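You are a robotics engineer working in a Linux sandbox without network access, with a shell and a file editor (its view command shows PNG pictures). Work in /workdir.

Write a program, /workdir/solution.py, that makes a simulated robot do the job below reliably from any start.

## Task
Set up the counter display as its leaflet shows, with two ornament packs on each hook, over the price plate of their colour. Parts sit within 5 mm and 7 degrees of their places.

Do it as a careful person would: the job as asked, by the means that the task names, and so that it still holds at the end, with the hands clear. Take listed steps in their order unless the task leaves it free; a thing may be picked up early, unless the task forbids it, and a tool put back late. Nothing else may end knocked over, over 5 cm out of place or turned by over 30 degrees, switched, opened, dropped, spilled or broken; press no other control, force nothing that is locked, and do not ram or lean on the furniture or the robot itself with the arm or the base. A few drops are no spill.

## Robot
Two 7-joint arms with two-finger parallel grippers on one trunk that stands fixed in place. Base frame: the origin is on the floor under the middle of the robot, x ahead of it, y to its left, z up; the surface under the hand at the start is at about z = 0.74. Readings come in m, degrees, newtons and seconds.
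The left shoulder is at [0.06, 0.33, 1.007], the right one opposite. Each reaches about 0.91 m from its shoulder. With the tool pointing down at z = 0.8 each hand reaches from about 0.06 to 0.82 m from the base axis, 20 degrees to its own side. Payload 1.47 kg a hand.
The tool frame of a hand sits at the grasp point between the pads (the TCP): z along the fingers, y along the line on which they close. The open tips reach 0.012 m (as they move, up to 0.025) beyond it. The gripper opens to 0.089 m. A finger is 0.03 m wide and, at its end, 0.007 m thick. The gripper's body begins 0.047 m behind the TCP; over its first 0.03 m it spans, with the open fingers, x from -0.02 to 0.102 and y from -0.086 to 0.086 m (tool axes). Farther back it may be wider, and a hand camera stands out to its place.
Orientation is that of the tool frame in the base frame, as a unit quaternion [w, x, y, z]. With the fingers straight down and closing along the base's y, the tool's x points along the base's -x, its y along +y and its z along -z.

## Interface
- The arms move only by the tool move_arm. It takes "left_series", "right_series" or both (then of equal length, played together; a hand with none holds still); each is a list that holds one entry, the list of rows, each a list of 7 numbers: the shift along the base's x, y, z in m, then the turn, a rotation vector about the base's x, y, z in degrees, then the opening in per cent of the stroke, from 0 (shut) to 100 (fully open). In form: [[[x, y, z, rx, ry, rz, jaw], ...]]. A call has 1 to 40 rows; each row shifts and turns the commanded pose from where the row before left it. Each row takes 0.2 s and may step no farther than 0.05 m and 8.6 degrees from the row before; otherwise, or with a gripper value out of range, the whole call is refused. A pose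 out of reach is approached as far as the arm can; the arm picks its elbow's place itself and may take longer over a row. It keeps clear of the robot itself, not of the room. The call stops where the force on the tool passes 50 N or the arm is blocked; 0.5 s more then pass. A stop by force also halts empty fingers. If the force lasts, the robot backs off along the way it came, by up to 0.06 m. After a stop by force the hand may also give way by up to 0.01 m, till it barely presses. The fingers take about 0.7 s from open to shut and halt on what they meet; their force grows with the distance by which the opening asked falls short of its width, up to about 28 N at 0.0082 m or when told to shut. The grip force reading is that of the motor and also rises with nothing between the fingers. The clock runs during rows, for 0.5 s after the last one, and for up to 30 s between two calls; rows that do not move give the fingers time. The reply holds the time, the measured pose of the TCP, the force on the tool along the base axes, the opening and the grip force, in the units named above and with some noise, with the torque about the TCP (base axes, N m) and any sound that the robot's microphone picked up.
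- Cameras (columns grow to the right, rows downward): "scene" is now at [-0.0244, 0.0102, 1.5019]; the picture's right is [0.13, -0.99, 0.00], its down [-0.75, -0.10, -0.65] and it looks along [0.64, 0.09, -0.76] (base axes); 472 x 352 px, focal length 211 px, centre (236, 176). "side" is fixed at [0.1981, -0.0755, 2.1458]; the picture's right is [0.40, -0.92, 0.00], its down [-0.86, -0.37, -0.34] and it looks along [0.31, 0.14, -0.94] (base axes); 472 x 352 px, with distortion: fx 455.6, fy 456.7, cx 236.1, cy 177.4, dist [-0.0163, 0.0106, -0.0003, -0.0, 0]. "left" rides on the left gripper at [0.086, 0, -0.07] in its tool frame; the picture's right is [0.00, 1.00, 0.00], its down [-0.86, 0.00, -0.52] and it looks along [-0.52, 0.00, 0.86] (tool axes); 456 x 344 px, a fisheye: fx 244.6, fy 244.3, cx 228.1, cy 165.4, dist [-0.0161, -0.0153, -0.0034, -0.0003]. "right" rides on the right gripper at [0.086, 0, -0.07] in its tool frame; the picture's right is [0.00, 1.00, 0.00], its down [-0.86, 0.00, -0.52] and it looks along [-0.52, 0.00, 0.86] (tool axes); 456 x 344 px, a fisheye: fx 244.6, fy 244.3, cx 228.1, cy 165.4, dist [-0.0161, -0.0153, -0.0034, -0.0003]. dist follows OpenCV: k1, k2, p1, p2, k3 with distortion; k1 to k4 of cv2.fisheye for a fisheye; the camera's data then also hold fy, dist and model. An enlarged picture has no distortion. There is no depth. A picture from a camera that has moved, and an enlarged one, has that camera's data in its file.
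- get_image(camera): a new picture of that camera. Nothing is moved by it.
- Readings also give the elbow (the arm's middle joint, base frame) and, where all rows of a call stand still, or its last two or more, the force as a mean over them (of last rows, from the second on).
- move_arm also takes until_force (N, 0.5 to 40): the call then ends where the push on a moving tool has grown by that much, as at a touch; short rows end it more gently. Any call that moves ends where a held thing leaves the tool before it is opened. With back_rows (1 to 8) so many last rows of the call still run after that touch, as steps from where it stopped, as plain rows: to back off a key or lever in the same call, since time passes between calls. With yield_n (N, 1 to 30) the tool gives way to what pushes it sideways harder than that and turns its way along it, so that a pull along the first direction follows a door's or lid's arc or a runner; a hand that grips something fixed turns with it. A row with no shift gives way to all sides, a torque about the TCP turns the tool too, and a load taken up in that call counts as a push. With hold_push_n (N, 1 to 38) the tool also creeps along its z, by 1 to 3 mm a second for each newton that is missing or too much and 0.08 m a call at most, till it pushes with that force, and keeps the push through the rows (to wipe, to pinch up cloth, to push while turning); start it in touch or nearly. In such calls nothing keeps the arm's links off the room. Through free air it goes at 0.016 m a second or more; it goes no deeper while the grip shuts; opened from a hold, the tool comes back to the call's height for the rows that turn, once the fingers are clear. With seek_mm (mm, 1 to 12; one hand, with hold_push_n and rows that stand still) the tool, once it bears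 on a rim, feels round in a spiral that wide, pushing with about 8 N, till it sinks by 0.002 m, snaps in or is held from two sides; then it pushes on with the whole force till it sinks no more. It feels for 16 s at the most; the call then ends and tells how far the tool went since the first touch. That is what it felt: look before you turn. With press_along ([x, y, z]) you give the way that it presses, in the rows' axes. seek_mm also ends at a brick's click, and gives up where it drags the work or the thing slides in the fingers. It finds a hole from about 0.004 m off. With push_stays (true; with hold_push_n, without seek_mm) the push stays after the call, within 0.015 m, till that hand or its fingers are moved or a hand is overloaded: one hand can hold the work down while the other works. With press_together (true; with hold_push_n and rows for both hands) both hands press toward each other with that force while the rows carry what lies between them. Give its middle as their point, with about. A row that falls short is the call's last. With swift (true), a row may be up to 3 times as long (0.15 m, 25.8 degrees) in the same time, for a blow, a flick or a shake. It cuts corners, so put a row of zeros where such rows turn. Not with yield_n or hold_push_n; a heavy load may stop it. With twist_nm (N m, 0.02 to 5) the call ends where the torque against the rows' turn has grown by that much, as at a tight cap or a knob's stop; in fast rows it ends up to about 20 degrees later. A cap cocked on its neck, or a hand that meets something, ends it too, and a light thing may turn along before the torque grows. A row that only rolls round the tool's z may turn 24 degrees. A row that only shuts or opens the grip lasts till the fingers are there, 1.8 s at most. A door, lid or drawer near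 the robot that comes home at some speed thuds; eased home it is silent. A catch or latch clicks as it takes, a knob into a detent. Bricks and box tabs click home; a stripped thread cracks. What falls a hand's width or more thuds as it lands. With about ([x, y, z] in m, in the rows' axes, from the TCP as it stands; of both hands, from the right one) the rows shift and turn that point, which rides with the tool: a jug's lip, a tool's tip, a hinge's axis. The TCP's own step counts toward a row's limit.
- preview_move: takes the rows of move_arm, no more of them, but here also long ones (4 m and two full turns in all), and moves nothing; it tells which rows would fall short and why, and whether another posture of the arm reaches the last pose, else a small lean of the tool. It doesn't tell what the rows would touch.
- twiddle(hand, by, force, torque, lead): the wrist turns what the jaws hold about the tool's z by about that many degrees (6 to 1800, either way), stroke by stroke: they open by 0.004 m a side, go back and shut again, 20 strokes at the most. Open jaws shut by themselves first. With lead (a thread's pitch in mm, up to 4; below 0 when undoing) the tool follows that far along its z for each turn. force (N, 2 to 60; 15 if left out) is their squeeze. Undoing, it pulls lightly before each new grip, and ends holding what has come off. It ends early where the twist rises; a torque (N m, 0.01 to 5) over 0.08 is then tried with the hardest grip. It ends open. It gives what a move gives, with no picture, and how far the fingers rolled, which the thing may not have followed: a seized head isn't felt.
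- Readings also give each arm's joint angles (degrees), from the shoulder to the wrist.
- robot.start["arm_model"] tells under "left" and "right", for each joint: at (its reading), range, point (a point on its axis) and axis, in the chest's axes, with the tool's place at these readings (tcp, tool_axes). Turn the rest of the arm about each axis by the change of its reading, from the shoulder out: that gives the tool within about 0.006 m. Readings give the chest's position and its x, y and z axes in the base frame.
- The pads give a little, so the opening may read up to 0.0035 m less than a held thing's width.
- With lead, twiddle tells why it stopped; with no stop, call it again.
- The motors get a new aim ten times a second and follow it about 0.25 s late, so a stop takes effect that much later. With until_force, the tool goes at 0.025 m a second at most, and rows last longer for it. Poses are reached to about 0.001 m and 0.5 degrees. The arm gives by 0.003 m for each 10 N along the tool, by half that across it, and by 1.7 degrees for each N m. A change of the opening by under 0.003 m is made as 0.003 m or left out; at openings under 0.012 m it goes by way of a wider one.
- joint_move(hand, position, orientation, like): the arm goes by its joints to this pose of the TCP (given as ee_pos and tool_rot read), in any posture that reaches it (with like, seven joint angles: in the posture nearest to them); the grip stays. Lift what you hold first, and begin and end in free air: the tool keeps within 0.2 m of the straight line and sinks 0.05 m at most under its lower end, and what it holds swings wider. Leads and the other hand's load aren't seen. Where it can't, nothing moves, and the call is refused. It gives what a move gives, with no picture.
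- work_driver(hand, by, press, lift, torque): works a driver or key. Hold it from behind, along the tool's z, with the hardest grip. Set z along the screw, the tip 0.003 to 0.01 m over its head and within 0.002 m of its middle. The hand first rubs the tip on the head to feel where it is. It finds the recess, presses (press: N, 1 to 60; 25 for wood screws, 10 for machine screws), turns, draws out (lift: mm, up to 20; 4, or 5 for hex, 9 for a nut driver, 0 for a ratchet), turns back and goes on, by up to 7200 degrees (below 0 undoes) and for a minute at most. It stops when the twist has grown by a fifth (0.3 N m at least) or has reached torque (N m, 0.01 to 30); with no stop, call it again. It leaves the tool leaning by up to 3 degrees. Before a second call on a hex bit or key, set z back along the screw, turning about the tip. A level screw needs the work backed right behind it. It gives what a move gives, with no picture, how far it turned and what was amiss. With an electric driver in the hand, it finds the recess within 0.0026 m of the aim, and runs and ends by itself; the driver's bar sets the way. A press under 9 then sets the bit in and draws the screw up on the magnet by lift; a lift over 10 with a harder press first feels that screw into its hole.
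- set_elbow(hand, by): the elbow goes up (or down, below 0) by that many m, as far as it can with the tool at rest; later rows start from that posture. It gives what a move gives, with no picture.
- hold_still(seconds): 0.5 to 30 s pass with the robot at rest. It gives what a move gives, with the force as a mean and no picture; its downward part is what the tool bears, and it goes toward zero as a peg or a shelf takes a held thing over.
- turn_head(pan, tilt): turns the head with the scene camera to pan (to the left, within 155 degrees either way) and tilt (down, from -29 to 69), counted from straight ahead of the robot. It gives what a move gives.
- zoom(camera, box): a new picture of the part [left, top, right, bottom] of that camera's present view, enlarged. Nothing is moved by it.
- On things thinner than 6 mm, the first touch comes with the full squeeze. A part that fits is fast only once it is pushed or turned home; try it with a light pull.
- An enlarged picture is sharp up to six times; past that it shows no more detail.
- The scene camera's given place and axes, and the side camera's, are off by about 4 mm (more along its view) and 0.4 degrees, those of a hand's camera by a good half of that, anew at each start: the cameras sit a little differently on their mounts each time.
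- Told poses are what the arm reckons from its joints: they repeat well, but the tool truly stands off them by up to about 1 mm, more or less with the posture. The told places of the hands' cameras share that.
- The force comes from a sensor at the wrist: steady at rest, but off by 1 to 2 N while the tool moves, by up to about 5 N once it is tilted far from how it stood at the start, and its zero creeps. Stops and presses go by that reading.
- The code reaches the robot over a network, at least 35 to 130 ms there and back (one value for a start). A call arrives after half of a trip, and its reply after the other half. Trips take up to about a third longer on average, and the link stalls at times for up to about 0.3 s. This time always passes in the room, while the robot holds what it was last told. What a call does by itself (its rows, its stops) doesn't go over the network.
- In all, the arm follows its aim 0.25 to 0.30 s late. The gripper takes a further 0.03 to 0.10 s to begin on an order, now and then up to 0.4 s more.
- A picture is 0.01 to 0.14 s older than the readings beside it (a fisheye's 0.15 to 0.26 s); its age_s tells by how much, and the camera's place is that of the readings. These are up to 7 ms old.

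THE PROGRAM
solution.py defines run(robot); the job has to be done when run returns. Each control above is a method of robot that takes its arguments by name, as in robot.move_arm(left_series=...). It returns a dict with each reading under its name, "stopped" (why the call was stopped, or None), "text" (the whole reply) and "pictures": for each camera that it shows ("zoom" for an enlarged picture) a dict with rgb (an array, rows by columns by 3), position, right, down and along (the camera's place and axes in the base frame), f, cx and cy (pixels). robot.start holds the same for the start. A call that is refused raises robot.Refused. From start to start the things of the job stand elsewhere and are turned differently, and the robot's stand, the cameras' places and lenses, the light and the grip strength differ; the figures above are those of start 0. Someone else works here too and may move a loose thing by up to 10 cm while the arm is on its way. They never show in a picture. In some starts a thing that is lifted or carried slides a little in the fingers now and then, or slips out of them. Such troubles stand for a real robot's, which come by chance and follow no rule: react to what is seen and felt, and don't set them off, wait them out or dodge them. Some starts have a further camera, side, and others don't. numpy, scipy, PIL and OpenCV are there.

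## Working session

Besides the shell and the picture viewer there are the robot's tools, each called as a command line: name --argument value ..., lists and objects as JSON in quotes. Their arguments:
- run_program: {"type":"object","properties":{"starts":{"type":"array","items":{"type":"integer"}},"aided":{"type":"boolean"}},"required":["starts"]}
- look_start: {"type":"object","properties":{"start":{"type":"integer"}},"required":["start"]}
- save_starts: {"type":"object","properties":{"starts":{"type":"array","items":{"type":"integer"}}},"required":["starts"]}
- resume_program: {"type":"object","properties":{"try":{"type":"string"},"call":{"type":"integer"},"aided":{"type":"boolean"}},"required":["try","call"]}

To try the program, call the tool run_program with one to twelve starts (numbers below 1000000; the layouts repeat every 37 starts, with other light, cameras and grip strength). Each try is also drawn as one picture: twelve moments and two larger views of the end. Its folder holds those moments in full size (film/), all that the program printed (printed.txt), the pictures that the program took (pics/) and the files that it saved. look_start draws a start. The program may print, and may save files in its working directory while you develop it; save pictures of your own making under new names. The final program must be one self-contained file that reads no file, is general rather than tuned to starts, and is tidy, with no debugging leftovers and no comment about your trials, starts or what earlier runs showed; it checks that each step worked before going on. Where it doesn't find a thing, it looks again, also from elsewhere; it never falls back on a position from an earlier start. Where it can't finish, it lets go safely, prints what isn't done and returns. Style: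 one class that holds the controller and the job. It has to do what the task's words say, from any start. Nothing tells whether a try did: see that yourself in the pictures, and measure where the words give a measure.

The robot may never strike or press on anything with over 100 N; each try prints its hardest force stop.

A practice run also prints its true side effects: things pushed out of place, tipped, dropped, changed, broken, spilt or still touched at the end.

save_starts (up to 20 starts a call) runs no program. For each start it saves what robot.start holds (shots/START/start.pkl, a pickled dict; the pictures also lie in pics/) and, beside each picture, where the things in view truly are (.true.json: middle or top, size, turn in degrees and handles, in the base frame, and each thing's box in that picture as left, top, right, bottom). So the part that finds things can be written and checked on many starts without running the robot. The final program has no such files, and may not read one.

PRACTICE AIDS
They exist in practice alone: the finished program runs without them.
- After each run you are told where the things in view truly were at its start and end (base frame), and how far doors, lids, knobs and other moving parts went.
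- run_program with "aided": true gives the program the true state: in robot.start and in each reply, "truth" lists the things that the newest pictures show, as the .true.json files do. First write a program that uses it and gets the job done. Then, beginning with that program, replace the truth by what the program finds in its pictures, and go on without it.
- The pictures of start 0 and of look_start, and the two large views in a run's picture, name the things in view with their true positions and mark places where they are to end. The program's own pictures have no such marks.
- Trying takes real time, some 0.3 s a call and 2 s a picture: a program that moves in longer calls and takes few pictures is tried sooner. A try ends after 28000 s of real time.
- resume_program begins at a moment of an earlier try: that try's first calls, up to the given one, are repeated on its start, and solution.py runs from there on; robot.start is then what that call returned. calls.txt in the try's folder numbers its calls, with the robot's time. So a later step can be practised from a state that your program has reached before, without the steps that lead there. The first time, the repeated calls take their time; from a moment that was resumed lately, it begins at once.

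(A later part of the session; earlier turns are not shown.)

```bash
cd /workdir/dev; cat p4.py
```

```text
    # ------------------------------------------------------------------ moving

    def note(self, reply):
        """Take in a reply; what the hands hold goes with them."""
        self.reading = reply
        for hand, load in self.loads.items():
            if load:
                load.pose = self.tool(hand) @ load.grip
        return reply["stopped"]

    def glide(self, hand, poses, step=25.0, **options):
        """Move the tool in straight lines through some poses; tells why it stopped short, if it did."""
        rows, aim = [], self.aims[hand]
        for pose in poses:
            move = difference(aim, pose)
            count = int(max(norm(move[:3]), 4 * norm(move[3:])) / step) + 1
            rows += [[*move[:3] / 1000 / count, *move[3:] / count, 100 * self.jaws[hand] / STROKE]] * count
            aim = pose
        for first in range(0, len(rows), 40):
            series = {hand + "_series": [np.array(rows[first:first + 40]).tolist()]}
            stopped = self.note(self.robot.move_arm(**series, **options))
            if stopped:
                break
        missed = norm(difference(self.tool(hand), aim)) > 7
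        self.aims[hand] = self.tool(hand) if stopped or missed else aim
        self.check_load(hand)
        return stopped or ("out of reach" if missed else None)

    def go(self, hand, *poses, **options):
        """Move the tool where nothing should be in its way."""
        stopped = self.glide(hand, poses, **options)
        if stopped:
            raise Setback(f"the {hand} arm stopped: {stopped}")

    def grip(self, hand, opening):
        self.jaws[hand] = float(np.clip(opening, 0, STROKE))
        rows = [[0, 0, 0, 0, 0, 0, 100 * self.jaws[hand] / STROKE]] * 2
        self.note(self.robot.move_arm(**{hand + "_series": [rows]}))

    def holds(self, hand, width):
        return abs(self.opening(hand) - width + 1) < 3 and self.opening(hand) > self.jaws[hand] + 0.7

    def check_load(self, hand):
        load = self.loads[hand]
        if load and not self.holds(hand, load.width):
            self.loads[hand] = None
            self.forget(load)
            raise Setback(f"the {load.kind} slipped out of the {hand} hand")

    def swing(self, hand, joints):
        tool = self.links(hand, joints)[3]
        try:
            stopped = self.note(self.robot.joint_move(
                hand=hand, position=(tool[:3, 3] / 1000).tolist(), like=joints.tolist(),
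                orientation=np.roll(Rotation.from_matrix(tool[:3, :3]).as_quat(), 1).tolist()))
        except self.robot.Refused:
            between = np.linspace(self.joints(hand), joints, 8)[1:]
            return self.go(hand, *self.links(hand, between)[3])
        self.aims[hand] = self.tool(hand)
        self.check_load(hand)
        if stopped:
            raise Setback(f"the {hand} arm stopped: {stopped}")

    def travel(self, hand, goal, joints):
        """Take the tool round all obstacles to a pose, with the arm in a posture."""
        points = self.surroundings(hand)
        gate, start = self.way_out(hand, self.tool(hand), self.joints(hand), points)
        route = self.route(hand, start, self.way_out(hand, goal, joints, points)[1], points)
        if norm(difference(self.tool(hand), gate)) > 1:
            self.go(hand, gate, step=15)
        for a, b in zip(route, route[1:]):
            for posture in np.linspace(a, b, int(norm((b - a) * JOINT_WEIGHTS) / 70) + 2)[1:]:
                self.swing(hand, posture)
        if norm(difference(self.tool(hand), goal)) > 2:
            self.go(hand, goal, step=10, until_force=10)

    def park(self, hand):
        if abs(self.joints(hand) - PARKED).max() > 15:
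            self.travel(hand, self.links(hand, PARKED)[3], PARKED)

    def observe(self, hand, groups, others=(), **options):
        """Bring a hand's camera to where it sees some groups of points; tells whether it could."""
        tool, joints = self.vantage(hand, groups, others, **options)
        if tool is None:
            return False
        if self.jaws[hand] < 60:
            self.clear(hand)
            self.grip(hand, 70)
        self.travel(hand, tool, joints)
        self.note(self.robot.hold_still(seconds=0.5))
        return True

    def clear(self, hand):
        """Take a hand out of a tight place."""
        gate = self.way_out(hand, self.tool(hand), self.joints(hand), self.surroundings(hand))[0]
        if norm(difference(self.tool(hand), gate)) > 1:
            self.go(hand, gate, step=15)

    # ---------------------------------------------------------------- surveying

    def get_bearings(self):
        """Find the work top and the base, learn from the base how the cameras truly sit, and find the rest."""
        for hand in SIDES:
            self.swing(hand, PARKED)
        self.things, panorama = [], self.panorama()
        self.find(panorama, [panorama], "leaflet", "white", 1, lambda spots: spots[:, 0] > 450)
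        if self.things:
            self.map_top(panorama)
            self.find(panorama, [panorama], "base", "white", 1, self.over_top)
        if len(self.things) < 2:
            raise Setback("the leaflet or the base is not found")
        leaflet, base = self.things
        self.clutter = grid(np.arange(*AREA[0], 25), np.arange(*AREA[1], 25), [TABLE + 160])
        close_ups, overviews = [], []
        for hand in SIDES:
            eyes = []
            for _ in range(3):
                if self.observe(hand, [edges_of(base)], eyes, distances=(290, 340, 400)):
                    close_ups.append(self.photograph(hand, extent_of(base), 25))
                    eyes.append(close_ups[-1].pose[:3, 3])
            overviews += self.overviews(hand)
        self.settle(close_ups, base, 24, 2)
        self.fit(close_ups, [self.on_top(base)], 12, mounts=tuple(SIDES))
        self.fit([panorama], [self.on_top(base, 0)], 25, mounts=("scene",))
        self.recognise([panorama], leaflet, 20)
        self.map_top(panorama)
        self.search([panorama, *overviews], False)
        self.fit([panorama, *overviews, *close_ups], [self.on_top(thing) for thing in self.things[1:]], 3,
                 mounts=tuple(self.mounts))
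        self.map_clutter(panorama)
        self.look_further([panorama, *overviews])

    def overviews(self, hand, others=()):
        """Wide pictures from above of the near and the far part of a hand's half of the work top."""
        spots = grid(np.arange(*AREA[0], 40), np.arange(*AREA[1], 40), [TABLE + 10])
        spots = spots[self.over_top(spots, 20)]
        spots = spots[SIDES[hand] * (spots[:, 1] - self.all("base")[0].pose[1, 3]) > -40]
        pictures = []
        for part in np.array_split(spots, 2):
            marks = np.c_[self.chance.permutation(part), unit(self.chance.normal(size=part.shape))]
            if self.observe(hand, [marks], others, distances=(450, 520), lowest=54):
                pictures.append(self.mosaic(hand, np.array([-0.8, -0.72]), np.array([0.8, 0.3]), (3, 2)))
        self.park(hand)
        return pictures

    def look_further(self, pictures):
        """While a part is missing, look harder, and then from elsewhere."""
        for hand in (None, *SIDES, *SIDES):
            if not any(kind in GRIPS or kind == "base" for kind, _, _ in self.wanted()):
                return
            if hand:
                eyes = [picture.pose[:3, 3] for picture in pictures if picture.camera == hand]
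                pictures = [pictures[0], *self.overviews(hand, eyes), *pictures[1:3]]
            self.search(pictures, True)

    def take_stock(self):
        """See that all is where it was; find again what is not."""
        for hand in SIDES:
            self.park(hand)
        pictures = [self.panorama()]
        self.check_loose(pictures, self.things[1:])
        self.search(pictures, False)
        self.look_further(pictures)

    def check_loose(self, pictures, things):
        """Forget those of some things that are not in the display and no longer show; tells whether all do."""
        gone = []
        for thing in things:
            if thing.place is None and not any(thing is load for load in self.loads.values()):
                pose, merit = thing.pose, self.recognise(pictures, thing, 4)
                if merit < CREDIBLE:
                    thing.pose = pose
                    gone += [thing] * bool(merit < 0.4 and thing.seen > 0.25)
        self.forget(*gone)
        return not gone

    def forget(self, *gone):
        self.things = [thing for thing in self.things if not any(thing is other for other in gone)]

    # -------------------------------------------------------- handling a part

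    def look_at(self, hand, thing):
        """Measure a loose thing and its neighbours with the camera of the hand that is about to take it."""
        close_up, wide = (self.photograph(hand, extent_of(thing), margin) for margin in (22, 90))
        if self.recognise([close_up], thing, 14, swing=12) < 0.5:
            self.forget(thing)
            raise Setback(f"the {thing.kind} is not where it was")
        if thing.kind == "upright":
            self.face_slot([close_up], thing)
        near = [other for other in self.things if other.kind in GRIPS and other is not thing
                and norm(other.pose[:3, 3] - thing.pose[:3, 3]) < 130]
        if not self.check_loose([wide], near):
            raise Setback(f"something near the {thing.kind} has moved")

    def pick(self, plan):
        """Pick a part up, unless a close look shows that the plan no longer fits it."""
        hand, thing = plan.hand, plan.thing
        self.park(OTHER[hand])
        self.clear(hand)
        self.grip(hand, plan.width + 2 * PICK_SLACK)
        planned = thing.pose @ plan.frame
        stations = np.array([planned, shift(z=LIFT) @ planned, planned @ shift(z=-STANDOFF)])
        self.travel(hand, stations[2], self.easiest(hand, stations[None])[0][0, 2])
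        self.look_at(hand, thing)
        tool = thing.pose @ plan.frame
        if norm(difference(planned, tool)) > 7:
            return
        self.go(hand, tool @ shift(z=15 - STANDOFF), tool, step=6, until_force=5)
        self.grip(hand, plan.width - 3 if thing.kind == "pack" else 0)
        if not self.holds(hand, plan.width):
            self.grip(hand, plan.width + 2 * PICK_SLACK)
            self.go(hand, tool @ shift(z=-STANDOFF), step=10)
            self.forget(thing)
            raise Setback(f"the {hand} hand missed the {thing.kind}")
        thing.grip, thing.width, self.loads[hand] = inverse(self.tool(hand)) @ thing.pose, plan.width, thing
        thing.grip[1, 3] = inverse(plan.frame)[1, 3]
        self.go(hand, shift(z=LIFT) @ tool, step=5)

    def bring(self, hand, target, offset):
        """Carry a load to an offset from a pose."""
        tool = target @ inverse(self.loads[hand].grip)
        stations = np.array([tool, shift(*offset) @ tool, tool @ shift(z=-STANDOFF)])
        joints, cost = self.easiest(hand, stations[None])
        if np.isinf(cost[0]):
            raise Setback("the place is out of reach with this grip")
        if norm(difference(self.tool(hand), stations[1])) > 25:
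            self.park(OTHER[hand])
            self.travel(hand, stations[1], joints[0, 1])
        else:
            self.go(hand, stations[1], step=4, until_force=5)

    def watch(self, hand, groups):
        """The cameras that see the work of a hand, with the other hand brought to look if it can be."""
        other = OTHER[hand]
        if abs(self.joints(other) - PARKED).max() > 15 or self.observe(other, groups, [self.lens(hand).pose[:3, 3]]):
            return hand, other
        return hand, "scene"

    def find_in_hand(self, hand, cameras):
        """See how a load lies between the fingers, where it may have slid and turned."""
        load, tool = self.loads[hand], self.tool(hand)
        pictures = [self.photograph(camera, extent_of(load), 25) for camera in cameras]
        pictures = [picture for picture in pictures if picture]
        pivot = tool @ shift(z=12)
        turns = pivot @ turn("y", around(40, min(3.0, 110 / load.shape.radius))) @ inverse(pivot) @ load.pose
        moves = grid(around(20, 2), around(2, 2), around(20, 2))
        screens = [self.screens(picture, [load]) for picture in pictures]
        scores = self.sweep(pictures, load.shape, turns, moves @ tool[:3, :3].T, 2.5, screens)
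        k, m = np.unravel_index(scores.argmax(), scores.shape)
        if scores.max() > 1.2 * scores[len(turns) // 2, norm(moves) < 3.5].max():
            load.pose = shift(*tool[:3, :3] @ (moves[m] * (1, 0, 1))) @ turns[k]
        if self.fit(pictures, [(load, pivot, IN_HAND)], 4, play=1.2)[0] < 0.45:
            raise Setback(f"the {load.kind} does not show in the hand")
        slide = norm(difference(inverse(load.grip), inverse(load.pose) @ tool))
        if slide > 3.5:
            load.grip = inverse(tool) @ load.pose
        load.pose = tool @ load.grip
        return slide

    def let_go(self, hand):
        self.go(hand, self.tool(hand))
        load, self.loads[hand] = self.loads[hand], None
        self.grip(hand, max(14, load.width + 2 * PLACE_SLACK))
        self.go(hand, self.aims[hand] @ shift(z=-STANDOFF), step=6, until_force=8)

    def stand(self, hand, target):
        """Stand a load on the work top."""
        load = self.loads[hand]
        self.bring(hand, target, 20 * UP)
        self.find_in_hand(hand, self.watch(hand, [edges_of(load)]))
        tool = target @ inverse(load.grip)
        self.go(hand, shift(z=10) @ tool, step=4, until_force=5)
        self.glide(hand, [shift(z=-3) @ tool], step=1.5, until_force=2.5)
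        self.let_go(hand)
        load.pose = target
        self.look_at(hand, load)

    # ------------------------------------------------------------- assembling

    @staticmethod
    def play_of(thing):
        """A thing of the display with the freedom that it has in its place."""
        pivot, play = PLAY[thing.kind]
        return thing, thing.pose @ shift(z=pivot), play

    @staticmethod
    def joins(load, bearers):
        """Where a load will meet what bears it: for each joint, the edges of both that are nearest."""
        groups, (spots, radius) = (edges_of(load), edges_of(*bearers)), JOINS[load.kind]
        distances = [[norm(group[:, :3] - spot) for group in groups] for spot in apply(load.pose, spots)]
        return [[group[far < far.min() + radius] for group, far in zip(groups, pair)] for pair in distances]

    def built(self):
        """The parts of the display, each set square in its place on the base."""
        parts = [self.holder(*place) for place in PLACES if self.holder(*place)]
        for part in parts:
            part.pose = self.due(part)
        return self.all("base") + parts

    def due(self, thing):
        """The pose that a part of the display should have."""
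        return min(self.variants(thing.kind, self.seat(thing.kind, thing.place)[0]),
                   key=lambda pose: norm(difference(pose, thing.pose)))

    def measure(self, hand, grip, bearers, cameras):
        """Measure a load, held about as a grip has it, against what is to bear it."""
        load, tool = self.loads[hand], self.tool(hand)
        load.pose, parts = tool @ grip, self.built()
        parts = bearers + [part for part in parts[:4] if not any(part is bearer for bearer in bearers)]
        pictures = [self.photograph(camera, np.vstack(join)[:, :3], 10)
                    for join, camera in product(self.joins(load, bearers), cameras)]
        pictures += [self.photograph(camera, extent_of(load, *bearers), 25) for camera in cameras]
        members = [(load, tool @ shift(z=12), IN_HAND), *map(self.play_of, parts)]
        shares = self.fit([picture for picture in pictures if picture], members, 6, play=1.0)
        load.grip = inverse(tool) @ load.pose
        if shares[:1 + len(bearers)].min() < 0.5:
            raise Setback(f"the {load.kind} and its place do not show as they should")

    def aim(self, plan, key, offset):
        """The pose of the tool that has its load at an offset from its place."""
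        kind = plan.thing.kind
        return shift(*offset) @ self.variants(kind, self.seat(kind, key)[0])[plan.variant] @ inverse(plan.thing.grip)

    def insert(self, plan, key):
        """Feel for the mouth of a seat, round where it was seen, and push the load home; tells whether it went."""
        hand, depth = plan.hand, DEPTHS[plan.thing.kind]
        seated, mouth = self.aim(plan, key, (0, 0, 0)), depth - 4 * (plan.thing.kind == "hook")
        for attempt in range(6):
            tool = shift(*plan.target[:3, :2] @ self.chance.normal(0, FUMBLE[plan.thing.kind]) * bool(attempt)) @ seated
            self.go(hand, shift(z=depth + 2) @ tool, step=4, until_force=6)
            self.glide(hand, [shift(z=-1.5) @ tool], step=1.5, until_force=2.5)
            if 1 < self.tool(hand)[2, 3] - seated[2, 3] < mouth - 2:
                self.glide(hand, [shift(z=-2) @ tool], step=1.5, until_force=8)
            short = self.tool(hand)[2, 3] - seated[2, 3]
            if short < 2:
                return True
            self.go(hand, shift(z=depth + (2 if attempt < 5 else HOVER) - short) @ self.tool(hand), step=4)
        return False

    def thread(self, plan, key):
        """Lead a pack along the rod of its hook; tells whether it went."""
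        hand, stations = plan.hand, [self.aim(plan, key, offset) for offset in self.seat("pack", key)[1]]
        if self.glide(hand, stations[:-1], step=3, until_force=2.5):
            passed = (self.tool(hand)[:3, 3] - stations[0][:3, 3]) @ unit(stations[-1][:3, 3] - stations[0][:3, 3])
            self.go(hand, *[pose for pose in stations[::-1] if norm((pose - stations[0])[:3, 3]) <= max(passed, 0)],
                    step=3)
            return False
        self.glide(hand, stations[-1:], step=1.5, until_force=2.5)
        return True

    def install(self, plan, key):
        """Bring the part that a hand holds into its place, and see that it sits there."""
        hand, thing = plan.hand, plan.thing
        _, path, bearers = self.seat(thing.kind, key)
        self.bring(hand, plan.target, path[0] + 6 * unit(path[0] - path[1]))
        cameras = self.watch(hand, [group for join in self.joins(thing, bearers) for group in join])
        if self.find_in_hand(hand, cameras) > 6:
            return
        grip = thing.grip
        for _ in range(4):
            self.go(hand, self.aim(plan, key, self.seat(thing.kind, key)[1][0]), step=4, until_force=5)
            self.note(self.robot.hold_still(seconds=0.5))
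            self.measure(hand, grip, bearers, cameras)
            hover = self.aim(plan, key, self.seat(thing.kind, key)[1][0])
            if norm(difference(self.tool(hand), hover)) < 4 and (
                    self.thread(plan, key) if thing.kind == "pack" else self.insert(plan, key)):
                break
        else:
            raise Setback(f"the {thing.kind} does not go into its place")
        thing.place = key
        self.let_go(hand)
        self.check_placed([thing], bearers, cameras)

    def misfit(self, thing):
        """How far a part is from its place: the distance of its middle, and the angle."""
        middle = shift(*thing.shape.middle)
        error = difference(self.due(thing) @ middle, thing.pose @ middle)
        return norm(error[:3]), norm(error[3:])

    def check_placed(self, things, bearers, cameras):
        pictures = [self.photograph(camera, extent_of(*things), 20) for camera in cameras]
        pictures = [picture for picture in pictures if picture]
        shares = self.fit(pictures, [self.play_of(part) for part in (*things, *bearers)], 5, play=0.7)
        for thing, share in zip(things, shares):
            if share < 0.45:
                self.forget(thing)
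                raise Setback(f"the {thing.kind} has not stayed in its place")

    # --------------------------------------------------------------------- job

    def fill(self, kind, key):
        """Take the next step towards filling a place of the display."""
        held = [load for load in self.loads.values() if load]
        takings = [self.takings(part) for part in held or self.loose(kind, key)]
        if not takings:
            raise Setback(f"no {kind} is found")
        pose, path, _ = self.seat(kind, key)
        plan = min((self.plan(option, pose, path) for option in takings), key=lambda option: option.cost)
        if plan.cost > (20 if held else 9):
            stopover = self.plan_stopover(min(takings, key=lambda option: option.costs.min()), pose, path)
            if stopover.cost < plan.cost:
                return self.move_aside(stopover)
        if np.isinf(plan.cost):
            raise Setback(f"there is no way to bring the {kind} to its place")
        if not held:
            self.pick(plan)
        if self.loads[plan.hand]:
            self.install(plan, key)

    def move_aside(self, plan):
        if not self.loads[plan.hand]:
            self.pick(plan)
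        if self.loads[plan.hand]:
            self.stand(plan.hand, plan.target)

    def open_places(self):
        return [place for place in PLACES if not self.holder(*place)]

    def run(self):
        self.get_bearings()
        setbacks, upset = 0, False
        while self.open_places() and setbacks < 6:
            try:
                if upset:
                    self.take_stock()
                upset = False
                plan = None if any(self.loads.values()) else self.plan_ahead()
                if plan:
                    self.move_aside(plan)
                else:
                    self.fill(*self.open_places()[0])
            except Setback as setback:
                print(setback)
                setbacks, upset = setbacks + 1, True
        for hand in SIDES:
            self.park(hand)


def run(robot):
    DisplayBuilder(robot).run()
```

```bash
cd /workdir/dev; cat p2.py
```

```text
    # -------------------------------------------------------------- pictures

    def picture(self, camera, data):
        pose = shift(*1000 * np.array(data["position"]))
        pose[:3, :3] = Rotation.from_matrix(np.c_[data["right"], data["down"], data["along"]]).as_matrix()
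        arms = [(frame, boxes[:-3] if hand == camera else boxes) for hand in SIDES
                for frame, boxes in self.arm_solids(hand)[3 if hand == camera else 0:]]
        return SimpleNamespace(camera=camera, pose=pose, f=data["f"], centre=np.array([data["cx"], data["cy"]]),
                               size=np.array(data["rgb"].shape[1::-1]), maps={}, arms=arms,
                               fisheye=data["dist"] if data.get("model") == "fisheye" else None,
                               image=cv2.GaussianBlur(data["rgb"].astype(np.float32), (0, 0), 0.7))

    def viewpoint(self, picture):
        return picture.pose @ self.mounts[picture.camera]

    def lens(self, camera, tool=None):
        """A camera's plain view from where it is, or would be with the tool at a pose."""
        if camera in SIDES:
            self.lenses[camera].pose = (self.tool(camera) if tool is None else tool) @ self.eyes[camera]
        return self.lenses[camera]

    def project(self, picture, points):
        local = apply(inverse(self.viewpoint(picture)), points)
        if picture.fisheye is None:
            return picture.centre + picture.f * local[..., :2] / np.maximum(local[..., 2:], 1)
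        angle = np.arctan2(norm(local[..., :2]), local[..., 2]).clip(0, 1.2)
        angle = angle * np.polyval([*picture.fisheye[::-1], 1], angle ** 2)
        return picture.centre + picture.f * angle[..., None] * unit(local[..., :2])

    @staticmethod
    def in_frame(picture, pixels, border=4):
        return ((pixels > border) & (pixels < picture.size - border)).all(-1)

    def sample(self, picture, layer, points):
        """The values of a picture-sized array at the places where points show."""
        pixels = self.project(picture, points).clip(0, picture.size - 1).astype(int)
        return layer[pixels[..., 1], pixels[..., 0]]

    def photograph(self, camera, points, margin=0.0):
        """An enlarged picture of some points with a margin round them; None if they are out of view."""
        lens = self.lens(camera)
        pixels = self.project(lens, points)
        pad = margin * lens.f / norm(points - lens.pose[:3, 3]).min()
        low, high = (pixels.min(0) - pad).clip(0, lens.size), (pixels.max(0) + pad).clip(0, lens.size)
        if (high - low).min() < 8:
            return None
        half = np.minimum(np.maximum(high - low, lens.size / 6) if camera == "scene"
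                          else max(*(high - low), lens.size[0] / 6), lens.size) / 2
        middle = ((low + high) / 2).clip(half, lens.size - half)
        box = np.r_[middle - half, middle + half].tolist()
        return self.picture(camera, self.robot.zoom(camera=camera, box=box)["pictures"]["zoom"])

    def mosaic(self, camera, low, high, tiles):
        """A wide, sharp picture put together from enlarged ones, between two slopes of the line of sight."""
        view = self.viewpoint(self.lens(camera))

        def tile(low, high):
            return self.photograph(camera, apply(view, 500 * grid(*np.linspace(low, high, 3).T, [1])))

        def spread(picture):
            scale = whole.f / picture.f
            warp = np.c_[scale * np.eye(2), whole.centre - 0.5 - scale * (picture.centre - 0.5)]
            return cv2.warpAffine(picture.image, warp, tuple(map(int, whole.size)), flags=cv2.INTER_CUBIC,
                                  borderMode=cv2.BORDER_REPLICATE)

        coarse = tile(low, high)
        whole, cell = SimpleNamespace(**vars(coarse)), (high - low) / tiles
        whole.f = 450 / cell[0]
        width, height = np.rint(cell * whole.f).astype(int)
        whole.centre, whole.size = -low * whole.f, np.multiply((width, height), tiles)
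        whole.image = spread(coarse)
        for column, row in product(*map(range, tiles)):
            area = np.s_[row * height:(row + 1) * height, column * width:(column + 1) * width]
            part = spread(tile(low + cell * (column, row), low + cell * (column + 1, row + 1)))[area]
            exposure = cv2.GaussianBlur(whole.image[area], (0, 0), 30) / (cv2.GaussianBlur(part, (0, 0), 30) + 0.1)
            whole.image[area] = (part * exposure).clip(0, 255)
        return whole

    def panorama(self):
        """The whole work top, as the scene camera shows it."""
        self.note(self.robot.turn_head(pan=3, tilt=48))
        lens = self.lenses["scene"] = self.picture("scene", self.robot.get_image(camera="scene")["pictures"]["scene"])
        rim = [(x, s * y, z) for x, y, z in ((190, 440, TABLE), (450, 590, TABLE), (950, 590, 1020)) for s in (-1, 1)]
        slopes = (self.project(lens, rim).clip(0, lens.size) - lens.centre) / lens.f
        return self.mosaic("scene", slopes.min(0), slopes.max(0), (3, 3))

    def colours(self, picture):
        """Brightness, redness and blueness as logarithms, against the grey of the work top."""
        if "colours" not in picture.maps:
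            logs = np.log(cv2.GaussianBlur(picture.image, (0, 0), 0.8).clip(0) + 4)
            layers = np.dstack([logs[..., 1], logs[..., 0] - logs[..., 1], logs[..., 2] - logs[..., 1]])
            top = grid(np.arange(430, 760, 6), np.arange(-330, 480, 6), [TABLE])
            top = top[self.in_frame(picture, self.project(picture, top))]
            values = self.sample(picture, layers, top) if len(top) > 3000 else layers[::6, ::6].reshape(-1, 3)
            grey = values[norm(values[:, 1:]) < 0.25]
            picture.maps["colours"] = layers - np.median(grey if len(grey) else values, axis=0)
        return np.moveaxis(picture.maps["colours"], 2, 0)

    def tint(self, picture, name):
        """Where a picture has a colour."""
        light, red, blue = self.colours(picture)
        neutral = np.hypot(red, blue) < 0.16
        return {"red": (red > 0.4) & (blue > -0.3),
                "green": (red < -0.17) & (blue < -0.06),
                "blue": (blue - red > 0.2) & (blue > 0.03),
                "wood": (red > 0.08) & (red < 0.5) & (blue < -0.28),
                "dark": neutral & (light < -0.36),
                "pale": neutral & (light > -0.25),
                "white": neutral & (light > 0.12),
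                None: neutral}[name]

    # ------------------------------------------------------- matching shapes

    @staticmethod
    def hidden(points, eyes, solids):
        """Which points cannot be seen from an eye, or each from its own, past some solids."""
        result = np.zeros(len(points), bool)
        for pose, boxes in solids:
            view = inverse(pose)
            local = apply(view, points)
            rays = apply(view, eyes) - local
            rays[abs(rays) < 1e-9] = 1e-9
            todo = np.flatnonzero(~result)
            for group in (np.array([[boxes[:, 0].min(0), boxes[:, 1].max(0)]]), boxes):
                cuts = (group + [[0.03], [-0.03]] - local[todo, None, None]) / rays[todo, None, None]
                enter, leave = cuts.min(2).max(2), cuts.max(2).min(2)
                todo = todo[((leave > np.maximum(enter, 1e-3)) & (enter < 1)).any(1)]
            result[todo] = True
        return result

    def screens(self, picture, but=()):
        """The solids that may stand before something in a picture."""
        solids = [(thing.pose, thing.shape.boxes) for thing in self.things if not any(thing is x for x in but)]
        return solids + picture.arms

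    def outline(self, picture, form, pose, screens, count=None):
        """The visible edge samples of a shape: their places, pixels, normals in the picture, and weights."""
        eye, edges = self.viewpoint(picture)[:3, 3], form.edges[:count]
        points, directions = apply(pose, edges[:, :3]), edges[:, 3:6] @ pose[:3, :3].T
        points += edges[:, 6:7] * unit(np.cross(directions, points - eye))
        pixels = self.project(picture, points)
        seen = np.flatnonzero(self.in_frame(picture, pixels))
        seen = seen[~self.hidden(points[seen], eye, [(pose, form.boxes), *screens])]
        along = unit(self.project(picture, points[seen] + directions[seen]) - pixels[seen])
        return points[seen], pixels[seen], along[:, ::-1] * (-1, 1), edges[seen, 7]

    @staticmethod
    def edge_maps(picture, scale):
        """How well each pixel of the scaled picture suits an edge, for eight directions of its normal."""
        if scale not in picture.maps:
            image = cv2.resize(picture.image, None, fx=scale, fy=scale, interpolation=cv2.INTER_AREA)
            image = 25 * np.sqrt(image.clip(0) + 10)
            dx, dy = cv2.Sobel(image, -1, 1, 0) / 8, cv2.Sobel(image, -1, 0, 1) / 8
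            even, odd = (dx * dx - dy * dy).mean(2), (2 * dx * dy).mean(2)
            power = np.hypot(even, odd) + 1e-6
            strength = power / (power + max(25 * np.median(power), 6))
            maps = []
            for angle in np.arange(8) * np.pi / 4:
                layer = strength * ((even * np.cos(angle) + odd * np.sin(angle)) / power).clip(0) ** 2
                layer = cv2.GaussianBlur(cv2.dilate(layer.astype(np.float32), np.ones((3, 3))), (0, 0), 0.8)
                maps.append(np.pad(layer - 0.7 * cv2.blur(layer, (21, 21)), 1))
            picture.maps[scale] = np.array(maps)
        return picture.maps[scale]

    def sweep(self, pictures, form, turns, spots, step, screens):
        """How well the edges of a shape match, for each orientation at each of some nearby spots."""
        middle = spots.mean(0)
        total, count = np.zeros((len(turns), len(spots))), np.full((len(turns), 1), 8.0)
        for picture, solids in zip(pictures, screens):
            view = inverse(self.viewpoint(picture))
            distance = norm(apply(view, middle + turns[0, :3, 3]))
            scale = 2 ** min(0, round(2 * np.log2(3.5 * distance / (step * picture.f))) / 2)
            maps, offsets = self.edge_maps(picture, scale), ((spots - middle) @ view[:3, :3].T).astype(np.float32)
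            for k, orientation in enumerate(turns):
                points, _, normals, _ = self.outline(picture, form, shift(*middle) @ orientation, solids, 260)
                channels = np.rint(np.arctan2(normals[:, 1], normals[:, 0]) * 8 / np.pi).astype(int) % 8
                local = apply(view, points).astype(np.float32)
                zoom = scale * picture.f / (local[:, 2] + offsets[:, 2:])
                u, v = (((local[:, i] + offsets[:, i, None]) * zoom + scale * picture.centre[i] + 1)
                        .clip(0, maps.shape[2 - i] - 1).astype(int) for i in (0, 1))
                total[k] += maps[channels, v, u].sum(1)
                count[k] += len(points)
        return total / count

    def best_shift(self, picture, pixels, normals, weights, reach):
        """The shift in a picture, within a reach in pixels, that lays a whole outline best on edges."""
        scale = 2 ** min(0, round(2 * np.log2(12 / reach)) / 2)
        maps, shifts = self.edge_maps(picture, scale), grid(*[around(reach * scale + 1, 1)] * 2)
        channels = np.rint(np.arctan2(normals[:, 1], normals[:, 0]) * 8 / np.pi).astype(int) % 8
        u, v = ((pixels * scale + 1 + shifts[:, None]).clip(0, np.array(maps.shape[:0:-1]) - 1).astype(int)).T
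        scores = weights @ maps[channels[:, None], v, u] * (1 - 0.1 * (norm(shifts) / reach / scale) ** 2)
        lead = (scores - scores.max()) / weights.sum()
        near = (norm(shifts - shifts[scores.argmax()]) < 2.5) * np.exp(40 * lead)
        return near @ shifts / near.sum() / scale

    @staticmethod
    def nearest_edges(picture, pixels, normals, reach):
        """The offset, along each normal, and the strength of the best edge within reach."""
        if "noise" not in picture.maps:
            picture.maps["noise"] = np.median(norm(picture.image[:, 2:] - picture.image[:, :-2]))
        steps = np.arange(-np.ceil(reach) - 1.5, np.ceil(reach) + 1.6, 0.5)
        lines = pixels[:, None] - 0.5 + steps[:, None] * normals[:, None]
        profile = sum(cv2.remap(picture.image, (lines + k * normals[:, None, ::-1] * (-1, 1)).astype(np.float32),
                                None, cv2.INTER_LINEAR, borderMode=cv2.BORDER_REPLICATE) for k in (-1.5, 0, 1.5)) / 3
        slope = norm(profile[:, 3:] - profile[:, :-3])
        before, here, after = slope[:, :-2], slope[:, 1:-1], slope[:, 2:]
        offsets = steps[2:-3] + 0.25
        merit = ((here >= before) & (here > after)) * np.sqrt(here) * np.exp(-1.2 * (offsets / reach) ** 2)
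        best = np.arange(len(pixels)), merit.argmax(1)
        bend = np.minimum(before[best] - 2 * here[best] + after[best], -1e-6)
        offset = offsets[best[1]] + (0.25 * (before[best] - after[best]) / bend).clip(-0.5, 0.5)
        return offset, (merit[best] > 0) * here[best] / (picture.maps["noise"] + 1)

    def fit(self, pictures, members, reach, mounts=(), play=0.7):
        """Pull things onto the edges in some pictures; returns the share of each outline that is found.

        A member is a thing, a frame, and how far it may shift along and turn about that frame's axes.
        """
        things, starts = [member[0] for member in members], [member[0].pose for member in members]
        told = [picture.pose for picture in pictures]
        wobble = (play, play, play, 0.1, 0.1, 0.1)
        stands = [len(members) + [np.allclose(pose, other) for other in told].index(True) for pose in told]
        spreads = 1e-3 + np.array([member[2] for member in members] + [wobble] * len(pictures)
                                  + [MOUNT_PLAY[camera == "scene"] for camera in mounts])
        state = np.zeros_like(spreads)
        for k, camera in enumerate(mounts):
            state[k - len(mounts)] = difference(np.eye(4), self.mounts[camera])

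        def effect(frame, points, gradients):
            levers = np.radians(np.cross(points - frame[:3, 3], gradients))
            return np.c_[gradients @ frame[:3, :3], levers @ frame[:3, :3]]

        for stage, window in enumerate((reach, reach / 2, min(reach / 3, 1.5), 0.8, 0.6, 0.5)):
            rows, errors, weights, found = [], [], [], np.zeros((len(members), 2))
            for (j, picture), (i, (thing, frame, _)) in product(zip(stands, pictures), enumerate(members)):
                camera = self.viewpoint(picture)
                screens = self.screens(picture, [thing])
                points, pixels, normals, worth = self.outline(picture, thing.shape, thing.pose, screens)
                if len(points) < 5:
                    continue
                local = apply(inverse(camera), points)
                size = np.median(local[:, 2]) / picture.f
                pixel_reach = max(2.0, window / size)
                if stage < 2:
                    offset = normals @ self.best_shift(picture, pixels, normals, worth, pixel_reach)
                    strength = np.full(len(points), 2.0)
< truncated lines 247-251 >
                row[:, j] = -effect(picture.pose, points, gradients)
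                if picture.camera in mounts:
                    row[:, mounts.index(picture.camera) - len(mounts)] = row[:, j]
                noise = np.hypot(0.3, 0.7 * size)
                rows.append(row.reshape(len(points), -1) / noise)
                errors.append(offset * local[:, 2] / picture.f / noise)
                tolerance = np.full(len(points), max(0.5, window / noise / 2))
                weights.append(np.c_[(strength / 3 - 0.3).clip(0, 1) * worth, tolerance])
                found[i] += worth[(strength > 1.8) & (abs(offset) < max(1.0, 0.45 / size))].sum(), worth.sum()
            if not rows:
                break
            rows, errors, (trust, width) = np.vstack(rows), np.concatenate(errors), np.vstack(weights).T
            prior, change = spreads.ravel() ** -2, np.zeros(state.size)
            for _ in range(6):
                weight = trust / (1 + ((errors - rows @ change) / width) ** 2)
                change = np.linalg.solve(rows.T @ (weight[:, None] * rows) + np.diag(prior),
                                         rows.T @ (weight * errors) - prior * state.ravel())
            state += change.reshape(state.shape)
            for (thing, frame, _), start, six in zip(members, starts, state):
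                thing.pose = frame @ twist(six) @ inverse(frame) @ start
            for picture, pose, six in zip(pictures, told, state[stands]):
                picture.pose = pose @ twist(six)
            for camera, six in zip(mounts, state[len(members) + len(pictures):]):
                self.mounts[camera] = twist(six)
        for picture, pose in zip(pictures, told):
            picture.fitted = picture.pose
            picture.pose = pose
        for thing, (good, visible) in zip(things, found):
            thing.seen = visible / len(thing.shape.edges)
        return found[:, 0] / (found[:, 1] + 10)

    @staticmethod
    def on_top(thing, slack=5.0):
        """A thing that is free to slide and turn on what it stands on."""
        return thing, shift(*apply(thing.pose, thing.shape.middle)), (slack, slack, 0, 0, 0, slack)

    def settle(self, pictures, thing, reach, step, swing=None):
        """Slide and turn a thing on its support to where its edges match best."""
        pivot = apply(thing.pose, thing.shape.boxes[0].mean(0))
        stride = min(4.0, 57 * step / thing.shape.radius)
        turns = turn("z", around(3 * stride if swing is None else swing, stride)) @ shift(*-pivot) @ thing.pose
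        spots = pivot + grid(around(reach, step), around(reach, step), [0])
        scores = self.sweep(pictures, thing.shape, turns, spots, step, [self.screens(p, [thing]) for p in pictures])
        k, m = np.unravel_index(scores.argmax(), scores.shape)
        thing.pose = shift(*spots[m]) @ turns[k]

    def merit(self, pictures, thing, share):
        """How credible a fitted thing is, from its outline and its colour."""
        form, tinted = thing.shape, []
        points = apply(thing.pose, form.faces)
        inner = apply(thing.pose, form.faces - np.sign(form.faces - form.boxes[0].mean(0)))
        for picture in pictures:
            seen = self.in_frame(picture, self.project(picture, points))
            seen &= ~self.hidden(points, self.viewpoint(picture)[:3, 3],
                                 self.screens(picture, [thing]) + [(thing.pose, form.boxes)])
            tinted += list(self.sample(picture, self.tint(picture, thing.colour), inner[seen]))
        thing.why = (round(share, 2), round(sum(tinted) / (len(tinted) + 1), 2), round(thing.seen, 2))
        return share * min(1, sum(tinted) / (len(tinted) + 1) / 0.3) * min(1, thing.seen / 0.2)

    def showing(self, pictures, thing):
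        """Those of some pictures that have a thing in their frame."""
        points = apply(thing.pose, thing.shape.edges[:60, :3])
        return [picture for picture in pictures if self.in_frame(picture, self.project(picture, points)).mean() > 0.3]

    def recognise(self, pictures, thing, reach, swing=None):
        """Match a thing near its pose, on what it rests on; tells what share of its outline shows."""
        pictures, thing.seen = self.showing(pictures, thing), 0
        if not pictures:
            return 0.0
        self.settle(pictures, thing, reach, 2.0, swing)
        return self.fit(pictures, [self.on_top(thing)], 3)[0]

    # ---------------------------------------------------------------- survey

    def support(self, kind, spots, standing):
        """The height of what a thing would rest on at some spots."""
        heights = np.full(len(spots), TABLE)
        for thing in self.things:
            if thing.kind in ("base", "rack", "rest") and kind not in ("base", "rack", "rest", "leaflet"):
                low, high = thing.shape.boxes[0]
                x, y = apply(inverse(thing.pose), spots)[:, :2].T
                heights[(x > low[0]) & (x < high[0]) & (y > low[1]) & (y < high[1])] = TABLE + high[2]
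                if standing and thing.kind == "rack" and kind == "upright":
                    heights[np.hypot(abs(x) - 35, y) < 6] = TABLE + RACK_FLOOR
                if standing and thing.kind == "rack" and kind == "plate":
                    heights[(abs(x) < 7) & (y > low[1]) & (y < -25)] = TABLE + RACK_FLOOR
        return heights

    def matches(self, picture, kind, colour, attitude, area):
        """For each likely spot in an area: the best score and pose of a thing that rests there in some attitude."""
        form, standing = SHAPES[kind], attitude[2, 2] > 0.5
        body = apply(attitude, corners(form.boxes[:1]))
        lift = -apply(attitude, corners(form.boxes))[:, 2].min()
        radius, top = np.ptp(body, axis=0)[:2].min() / 2, body[:, 2].max() + lift
        step = float(np.clip(round(form.radius / 15), 3, 5))
        yaws = np.arange(0, 180 if kind in REVERSIBLE and standing else 360, min(10, 85 * step / form.radius))
        if kind == "leaflet":
            yaws = yaws[abs(yaws - 270) < 35]
        turns = turn("z", yaws) @ shift(*-body.mean(0)[:2], lift) @ attitude
        spots = grid(np.arange(*AREA[0], step), np.arange(*AREA[1], step), [TABLE])
        spots = spots[area(spots) & self.in_frame(picture, self.project(picture, spots))]
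        spots[:, 2] = self.support(kind, spots, standing)
        tint, probes = self.tint(picture, colour), grid(around(0.6, 0.6) * radius, around(0.6, 0.6) * radius, (0.3 * top, 0.65 * top, top))
        spots = spots[np.mean([self.sample(picture, tint, spots + probe) for probe in probes], 0) > 0.3]
        if radius < 12:
            busy = cv2.dilate(self.edge_maps(picture, 1).max(0)[1:-1, 1:-1], np.ones((7, 7))) > 0.3
            spots = spots[np.any([self.sample(picture, busy, spots + probe) for probe in probes[2::3]], 0)]
        blinds = [(other.pose, other.shape.boxes) for other in self.things if other.kind in ("base", "leaflet")]
        spots = spots[~self.hidden(spots + (0, 0, 0.6 * top), self.viewpoint(picture)[:3, 3], blinds)]
        if not len(spots):
            return []
        peaks = []
        cells = np.unique(spots[:, :2] // (norm(spots - picture.pose[:3, 3]).mean() / 6), axis=0, return_inverse=True)[1]
        for cell in range(cells.max() + 1):
            group = spots[cells.ravel() == cell]
            scores = self.sweep([picture], form, turns, group, step, [()])
            peaks += zip(scores.max(0), shift(*group.T) @ turns[scores.argmax(0)], group)
        return peaks

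    def overlaps(self, picture, thing):
        """Whether a thing would take the room of another one, or is only a ghost of its like."""
        core = apply(thing.pose, grid(*np.linspace(*thing.shape.boxes[0], 7)[1:-1].T))
        eye = self.viewpoint(picture)[:3, 3]
        others = [other for other in self.things if other is not thing]
        alike = [(other.pose, other.shape.boxes) for other in others if other.colour == thing.colour and other.kind == thing.kind]
        return (any(inside(other.shape.boxes, apply(inverse(other.pose), core)).mean() > 0.3 for other in others)
                or self.hidden(2 * core - eye, eye, alike).mean() > 0.5)

    def face_slot(self, pictures, upright):
        """Turn an upright about its length until its slot is where the pictures show it."""
        edges = upright.shape.edges
        form = SimpleNamespace(boxes=upright.shape.boxes, edges=edges[edges[:, 2] > SLOT_FLOOR - 1])
        turns, spots = upright.pose @ turn("z", np.arange(0, 360, 90)), grid(*[around(2.4, 0.8)] * 3)
        scores = sum(self.sweep([picture], form, turns, spots, 0.8, [self.screens(picture, [upright])]).max(1)
                     for picture in self.showing(pictures, upright))
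        upright.pose = turns[np.argmax(scores)]

    def find(self, source, pictures, kind, colour, count, area, fallen=False):
        """Add up to so many things of a kind that one picture suggests within an area and all pictures bear out."""
        attitudes = [turn("x", -LEAFLET_LEAN)] if kind == "leaflet" else [np.eye(4)] + FALLEN.get(kind, []) * fallen
        candidates = []
        for attitude in attitudes:
            taken = np.full((1, 3), np.inf)
            for _, pose, spot in sorted(self.matches(source, kind, colour, attitude, area), key=lambda p: -p[0])[:1500]:
                thing = SimpleNamespace(kind=kind, colour=colour, shape=SHAPES[kind], pose=pose, place=None)
                if len(taken) <= 2 + 3 * count and norm(taken - spot).min() > 11 and not self.overlaps(source, thing):
                    taken = np.vstack([taken, spot])
                    candidates.append((self.merit(pictures, thing, self.recognise(pictures, thing, 8)), thing))
        for merit, thing in sorted(candidates, key=lambda candidate: -candidate[0]):
            if count and merit > CREDIBLE and not self.overlaps(source, thing):
                if kind == "upright":
                    self.face_slot(pictures, thing)
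                thing.why += ([round(float(c[0]), 2) for c in candidates],)
                self.things.append(thing)
                count -= 1

    def before_wall(self, points):
        """How far points lie before the wall that the leaflet's stand backs onto."""
        leaflet = self.all("leaflet")[0].pose @ turn("x", LEAFLET_LEAN)
        return LEAFLET_DEPTH - (points - leaflet[:3, 3]) @ leaflet[:3, 1]

    def map_top(self, picture):
        """Find the extent of the work top and its bare parts."""
        cells = grid(np.arange(*AREA[0], CELL), np.arange(*AREA[1], CELL), [TABLE])
        light, red, blue = self.colours(picture)
        smooth = cv2.dilate(self.edge_maps(picture, 1).max(0)[1:-1, 1:-1], np.ones((3, 3))) < 0.35
        plain = smooth & (np.hypot(red, blue) < 0.05) & (light > -0.3) & (light < 0.17)
        bare = self.sample(picture, plain, cells) & (self.before_wall(cells) > 0)
        bare &= self.in_frame(picture, self.project(picture, cells))
        bare = bare.reshape(len(np.arange(*AREA[0], CELL)), -1).astype(np.uint8)
        patches = cv2.morphologyEx(bare, cv2.MORPH_OPEN, np.ones((4, 4)))
        _, labels, stats, _ = cv2.connectedComponentsWithStats(cv2.dilate(patches, np.ones((5, 21))))
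        main = patches * (labels == 1 + stats[1:, cv2.CC_STAT_AREA].argmax())
        self.top = cv2.fillConvexPoly(np.zeros_like(bare), cv2.convexHull(cv2.findNonZero(main)), 1)
        self.bare = cells[(self.top & bare).ravel() > 0]

    def over_top(self, points, margin=0):
        """Which points lie over the work top, within its edge by a margin (beyond it, if below 0)."""
        depth = cv2.distanceTransform(self.top, cv2.DIST_L2, 3) - cv2.distanceTransform(1 - self.top, cv2.DIST_L2, 3)
        i, j = np.rint((points[:, :2] - AREA[:, 0]) / CELL).clip(0, np.array(depth.shape) - 1).astype(int).T
        return depth[i, j] * CELL > margin

    def map_clutter(self, picture):
        """Take whatever else stands on the work top for an obstacle that fills its whole silhouette."""
        light, red, blue = self.colours(picture)
        cells = grid(np.arange(*AREA[0], 8), np.arange(*AREA[1], 8), [TABLE])
        cells = cells[self.over_top(cells, 8)]
        terms = lambda u, v: np.stack([u ** i * v ** j for i in range(3) for j in range(3 - i)], -1)
        shading = np.linalg.lstsq(terms(*(self.project(picture, self.bare) / picture.size).T),
                                  self.sample(picture, light, self.bare), rcond=None)[0]
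        light = light - terms(*np.meshgrid(*(np.arange(n) / n for n in picture.size))) @ shading
        known = np.zeros(light.shape, np.uint8)
        for pose, boxes in self.screens(picture):
            for box in boxes:
                outline = self.project(picture, apply(pose, corners([box + np.ptp(box, axis=0).min() / 6 * np.array([[-1], [1]])]))).clip(-5000, 5000)
                cv2.fillConvexPoly(known, cv2.convexHull(outline.astype(np.int32)), 1)
        rim = self.project(picture, np.vstack([cells, cells + (0, 0, 40)]))
        region = cv2.fillConvexPoly(np.zeros_like(known), cv2.convexHull(rim.astype(np.int32)), 1)
        strange = ((light > 0.15) | (np.hypot(red, blue) > 0.15)) & ~self.tint(picture, "green")
        strange = strange.astype(np.uint8) & region & (1 - cv2.dilate(known, np.ones((9, 9))))
        strange = cv2.morphologyEx(strange, cv2.MORPH_OPEN, np.ones((7, 7)))
        strange = cv2.morphologyEx(cv2.dilate(strange, np.ones((35, 15)), anchor=(7, 27)), cv2.MORPH_CLOSE, np.ones((21, 21)))
        blobs = cv2.findContours(strange, cv2.RETR_EXTERNAL, cv2.CHAIN_APPROX_SIMPLE)[0]
        filled = cv2.drawContours(1 - region, [blob for blob in blobs if cv2.contourArea(blob) > 1500], -1, 1, cv2.FILLED)
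        self.clutter = np.zeros((0, 3))
        for height in np.arange(10, 300, 10):
            cells = cells[self.sample(picture, filled, cells + (0, 0, height)) > 0]
            self.clutter = np.vstack([self.clutter, cells + (0, 0, height + 10)])
        self.debug = filled

    def wanted(self):
        """The kinds of things that the job needs and that are not all known, with how many are missing."""
        missing = [(kind, colour, count - len(self.all(kind, colour))) for kind, colour, count in INVENTORY]
        return [entry for entry in missing if entry[2] > 0]

    def search(self, pictures, thorough):
        """Look for all that is missing: where it is kept, or anywhere and in any attitude."""
        for kind, colour, count in INVENTORY:
            def area(spots):
                near = self.over_top(spots, -60 if thorough else 0) & (self.before_wall(spots) > 0)
                racked = self.support(kind, spots, True) == TABLE + RACK_FLOOR
                return near & racked if kind in ("upright", "plate") and not thorough else near

            for source in pictures:
                if len(self.all(kind, colour)) < count:
                    self.find(source, pictures, kind, colour, count - len(self.all(kind, colour)), area, thorough)
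```

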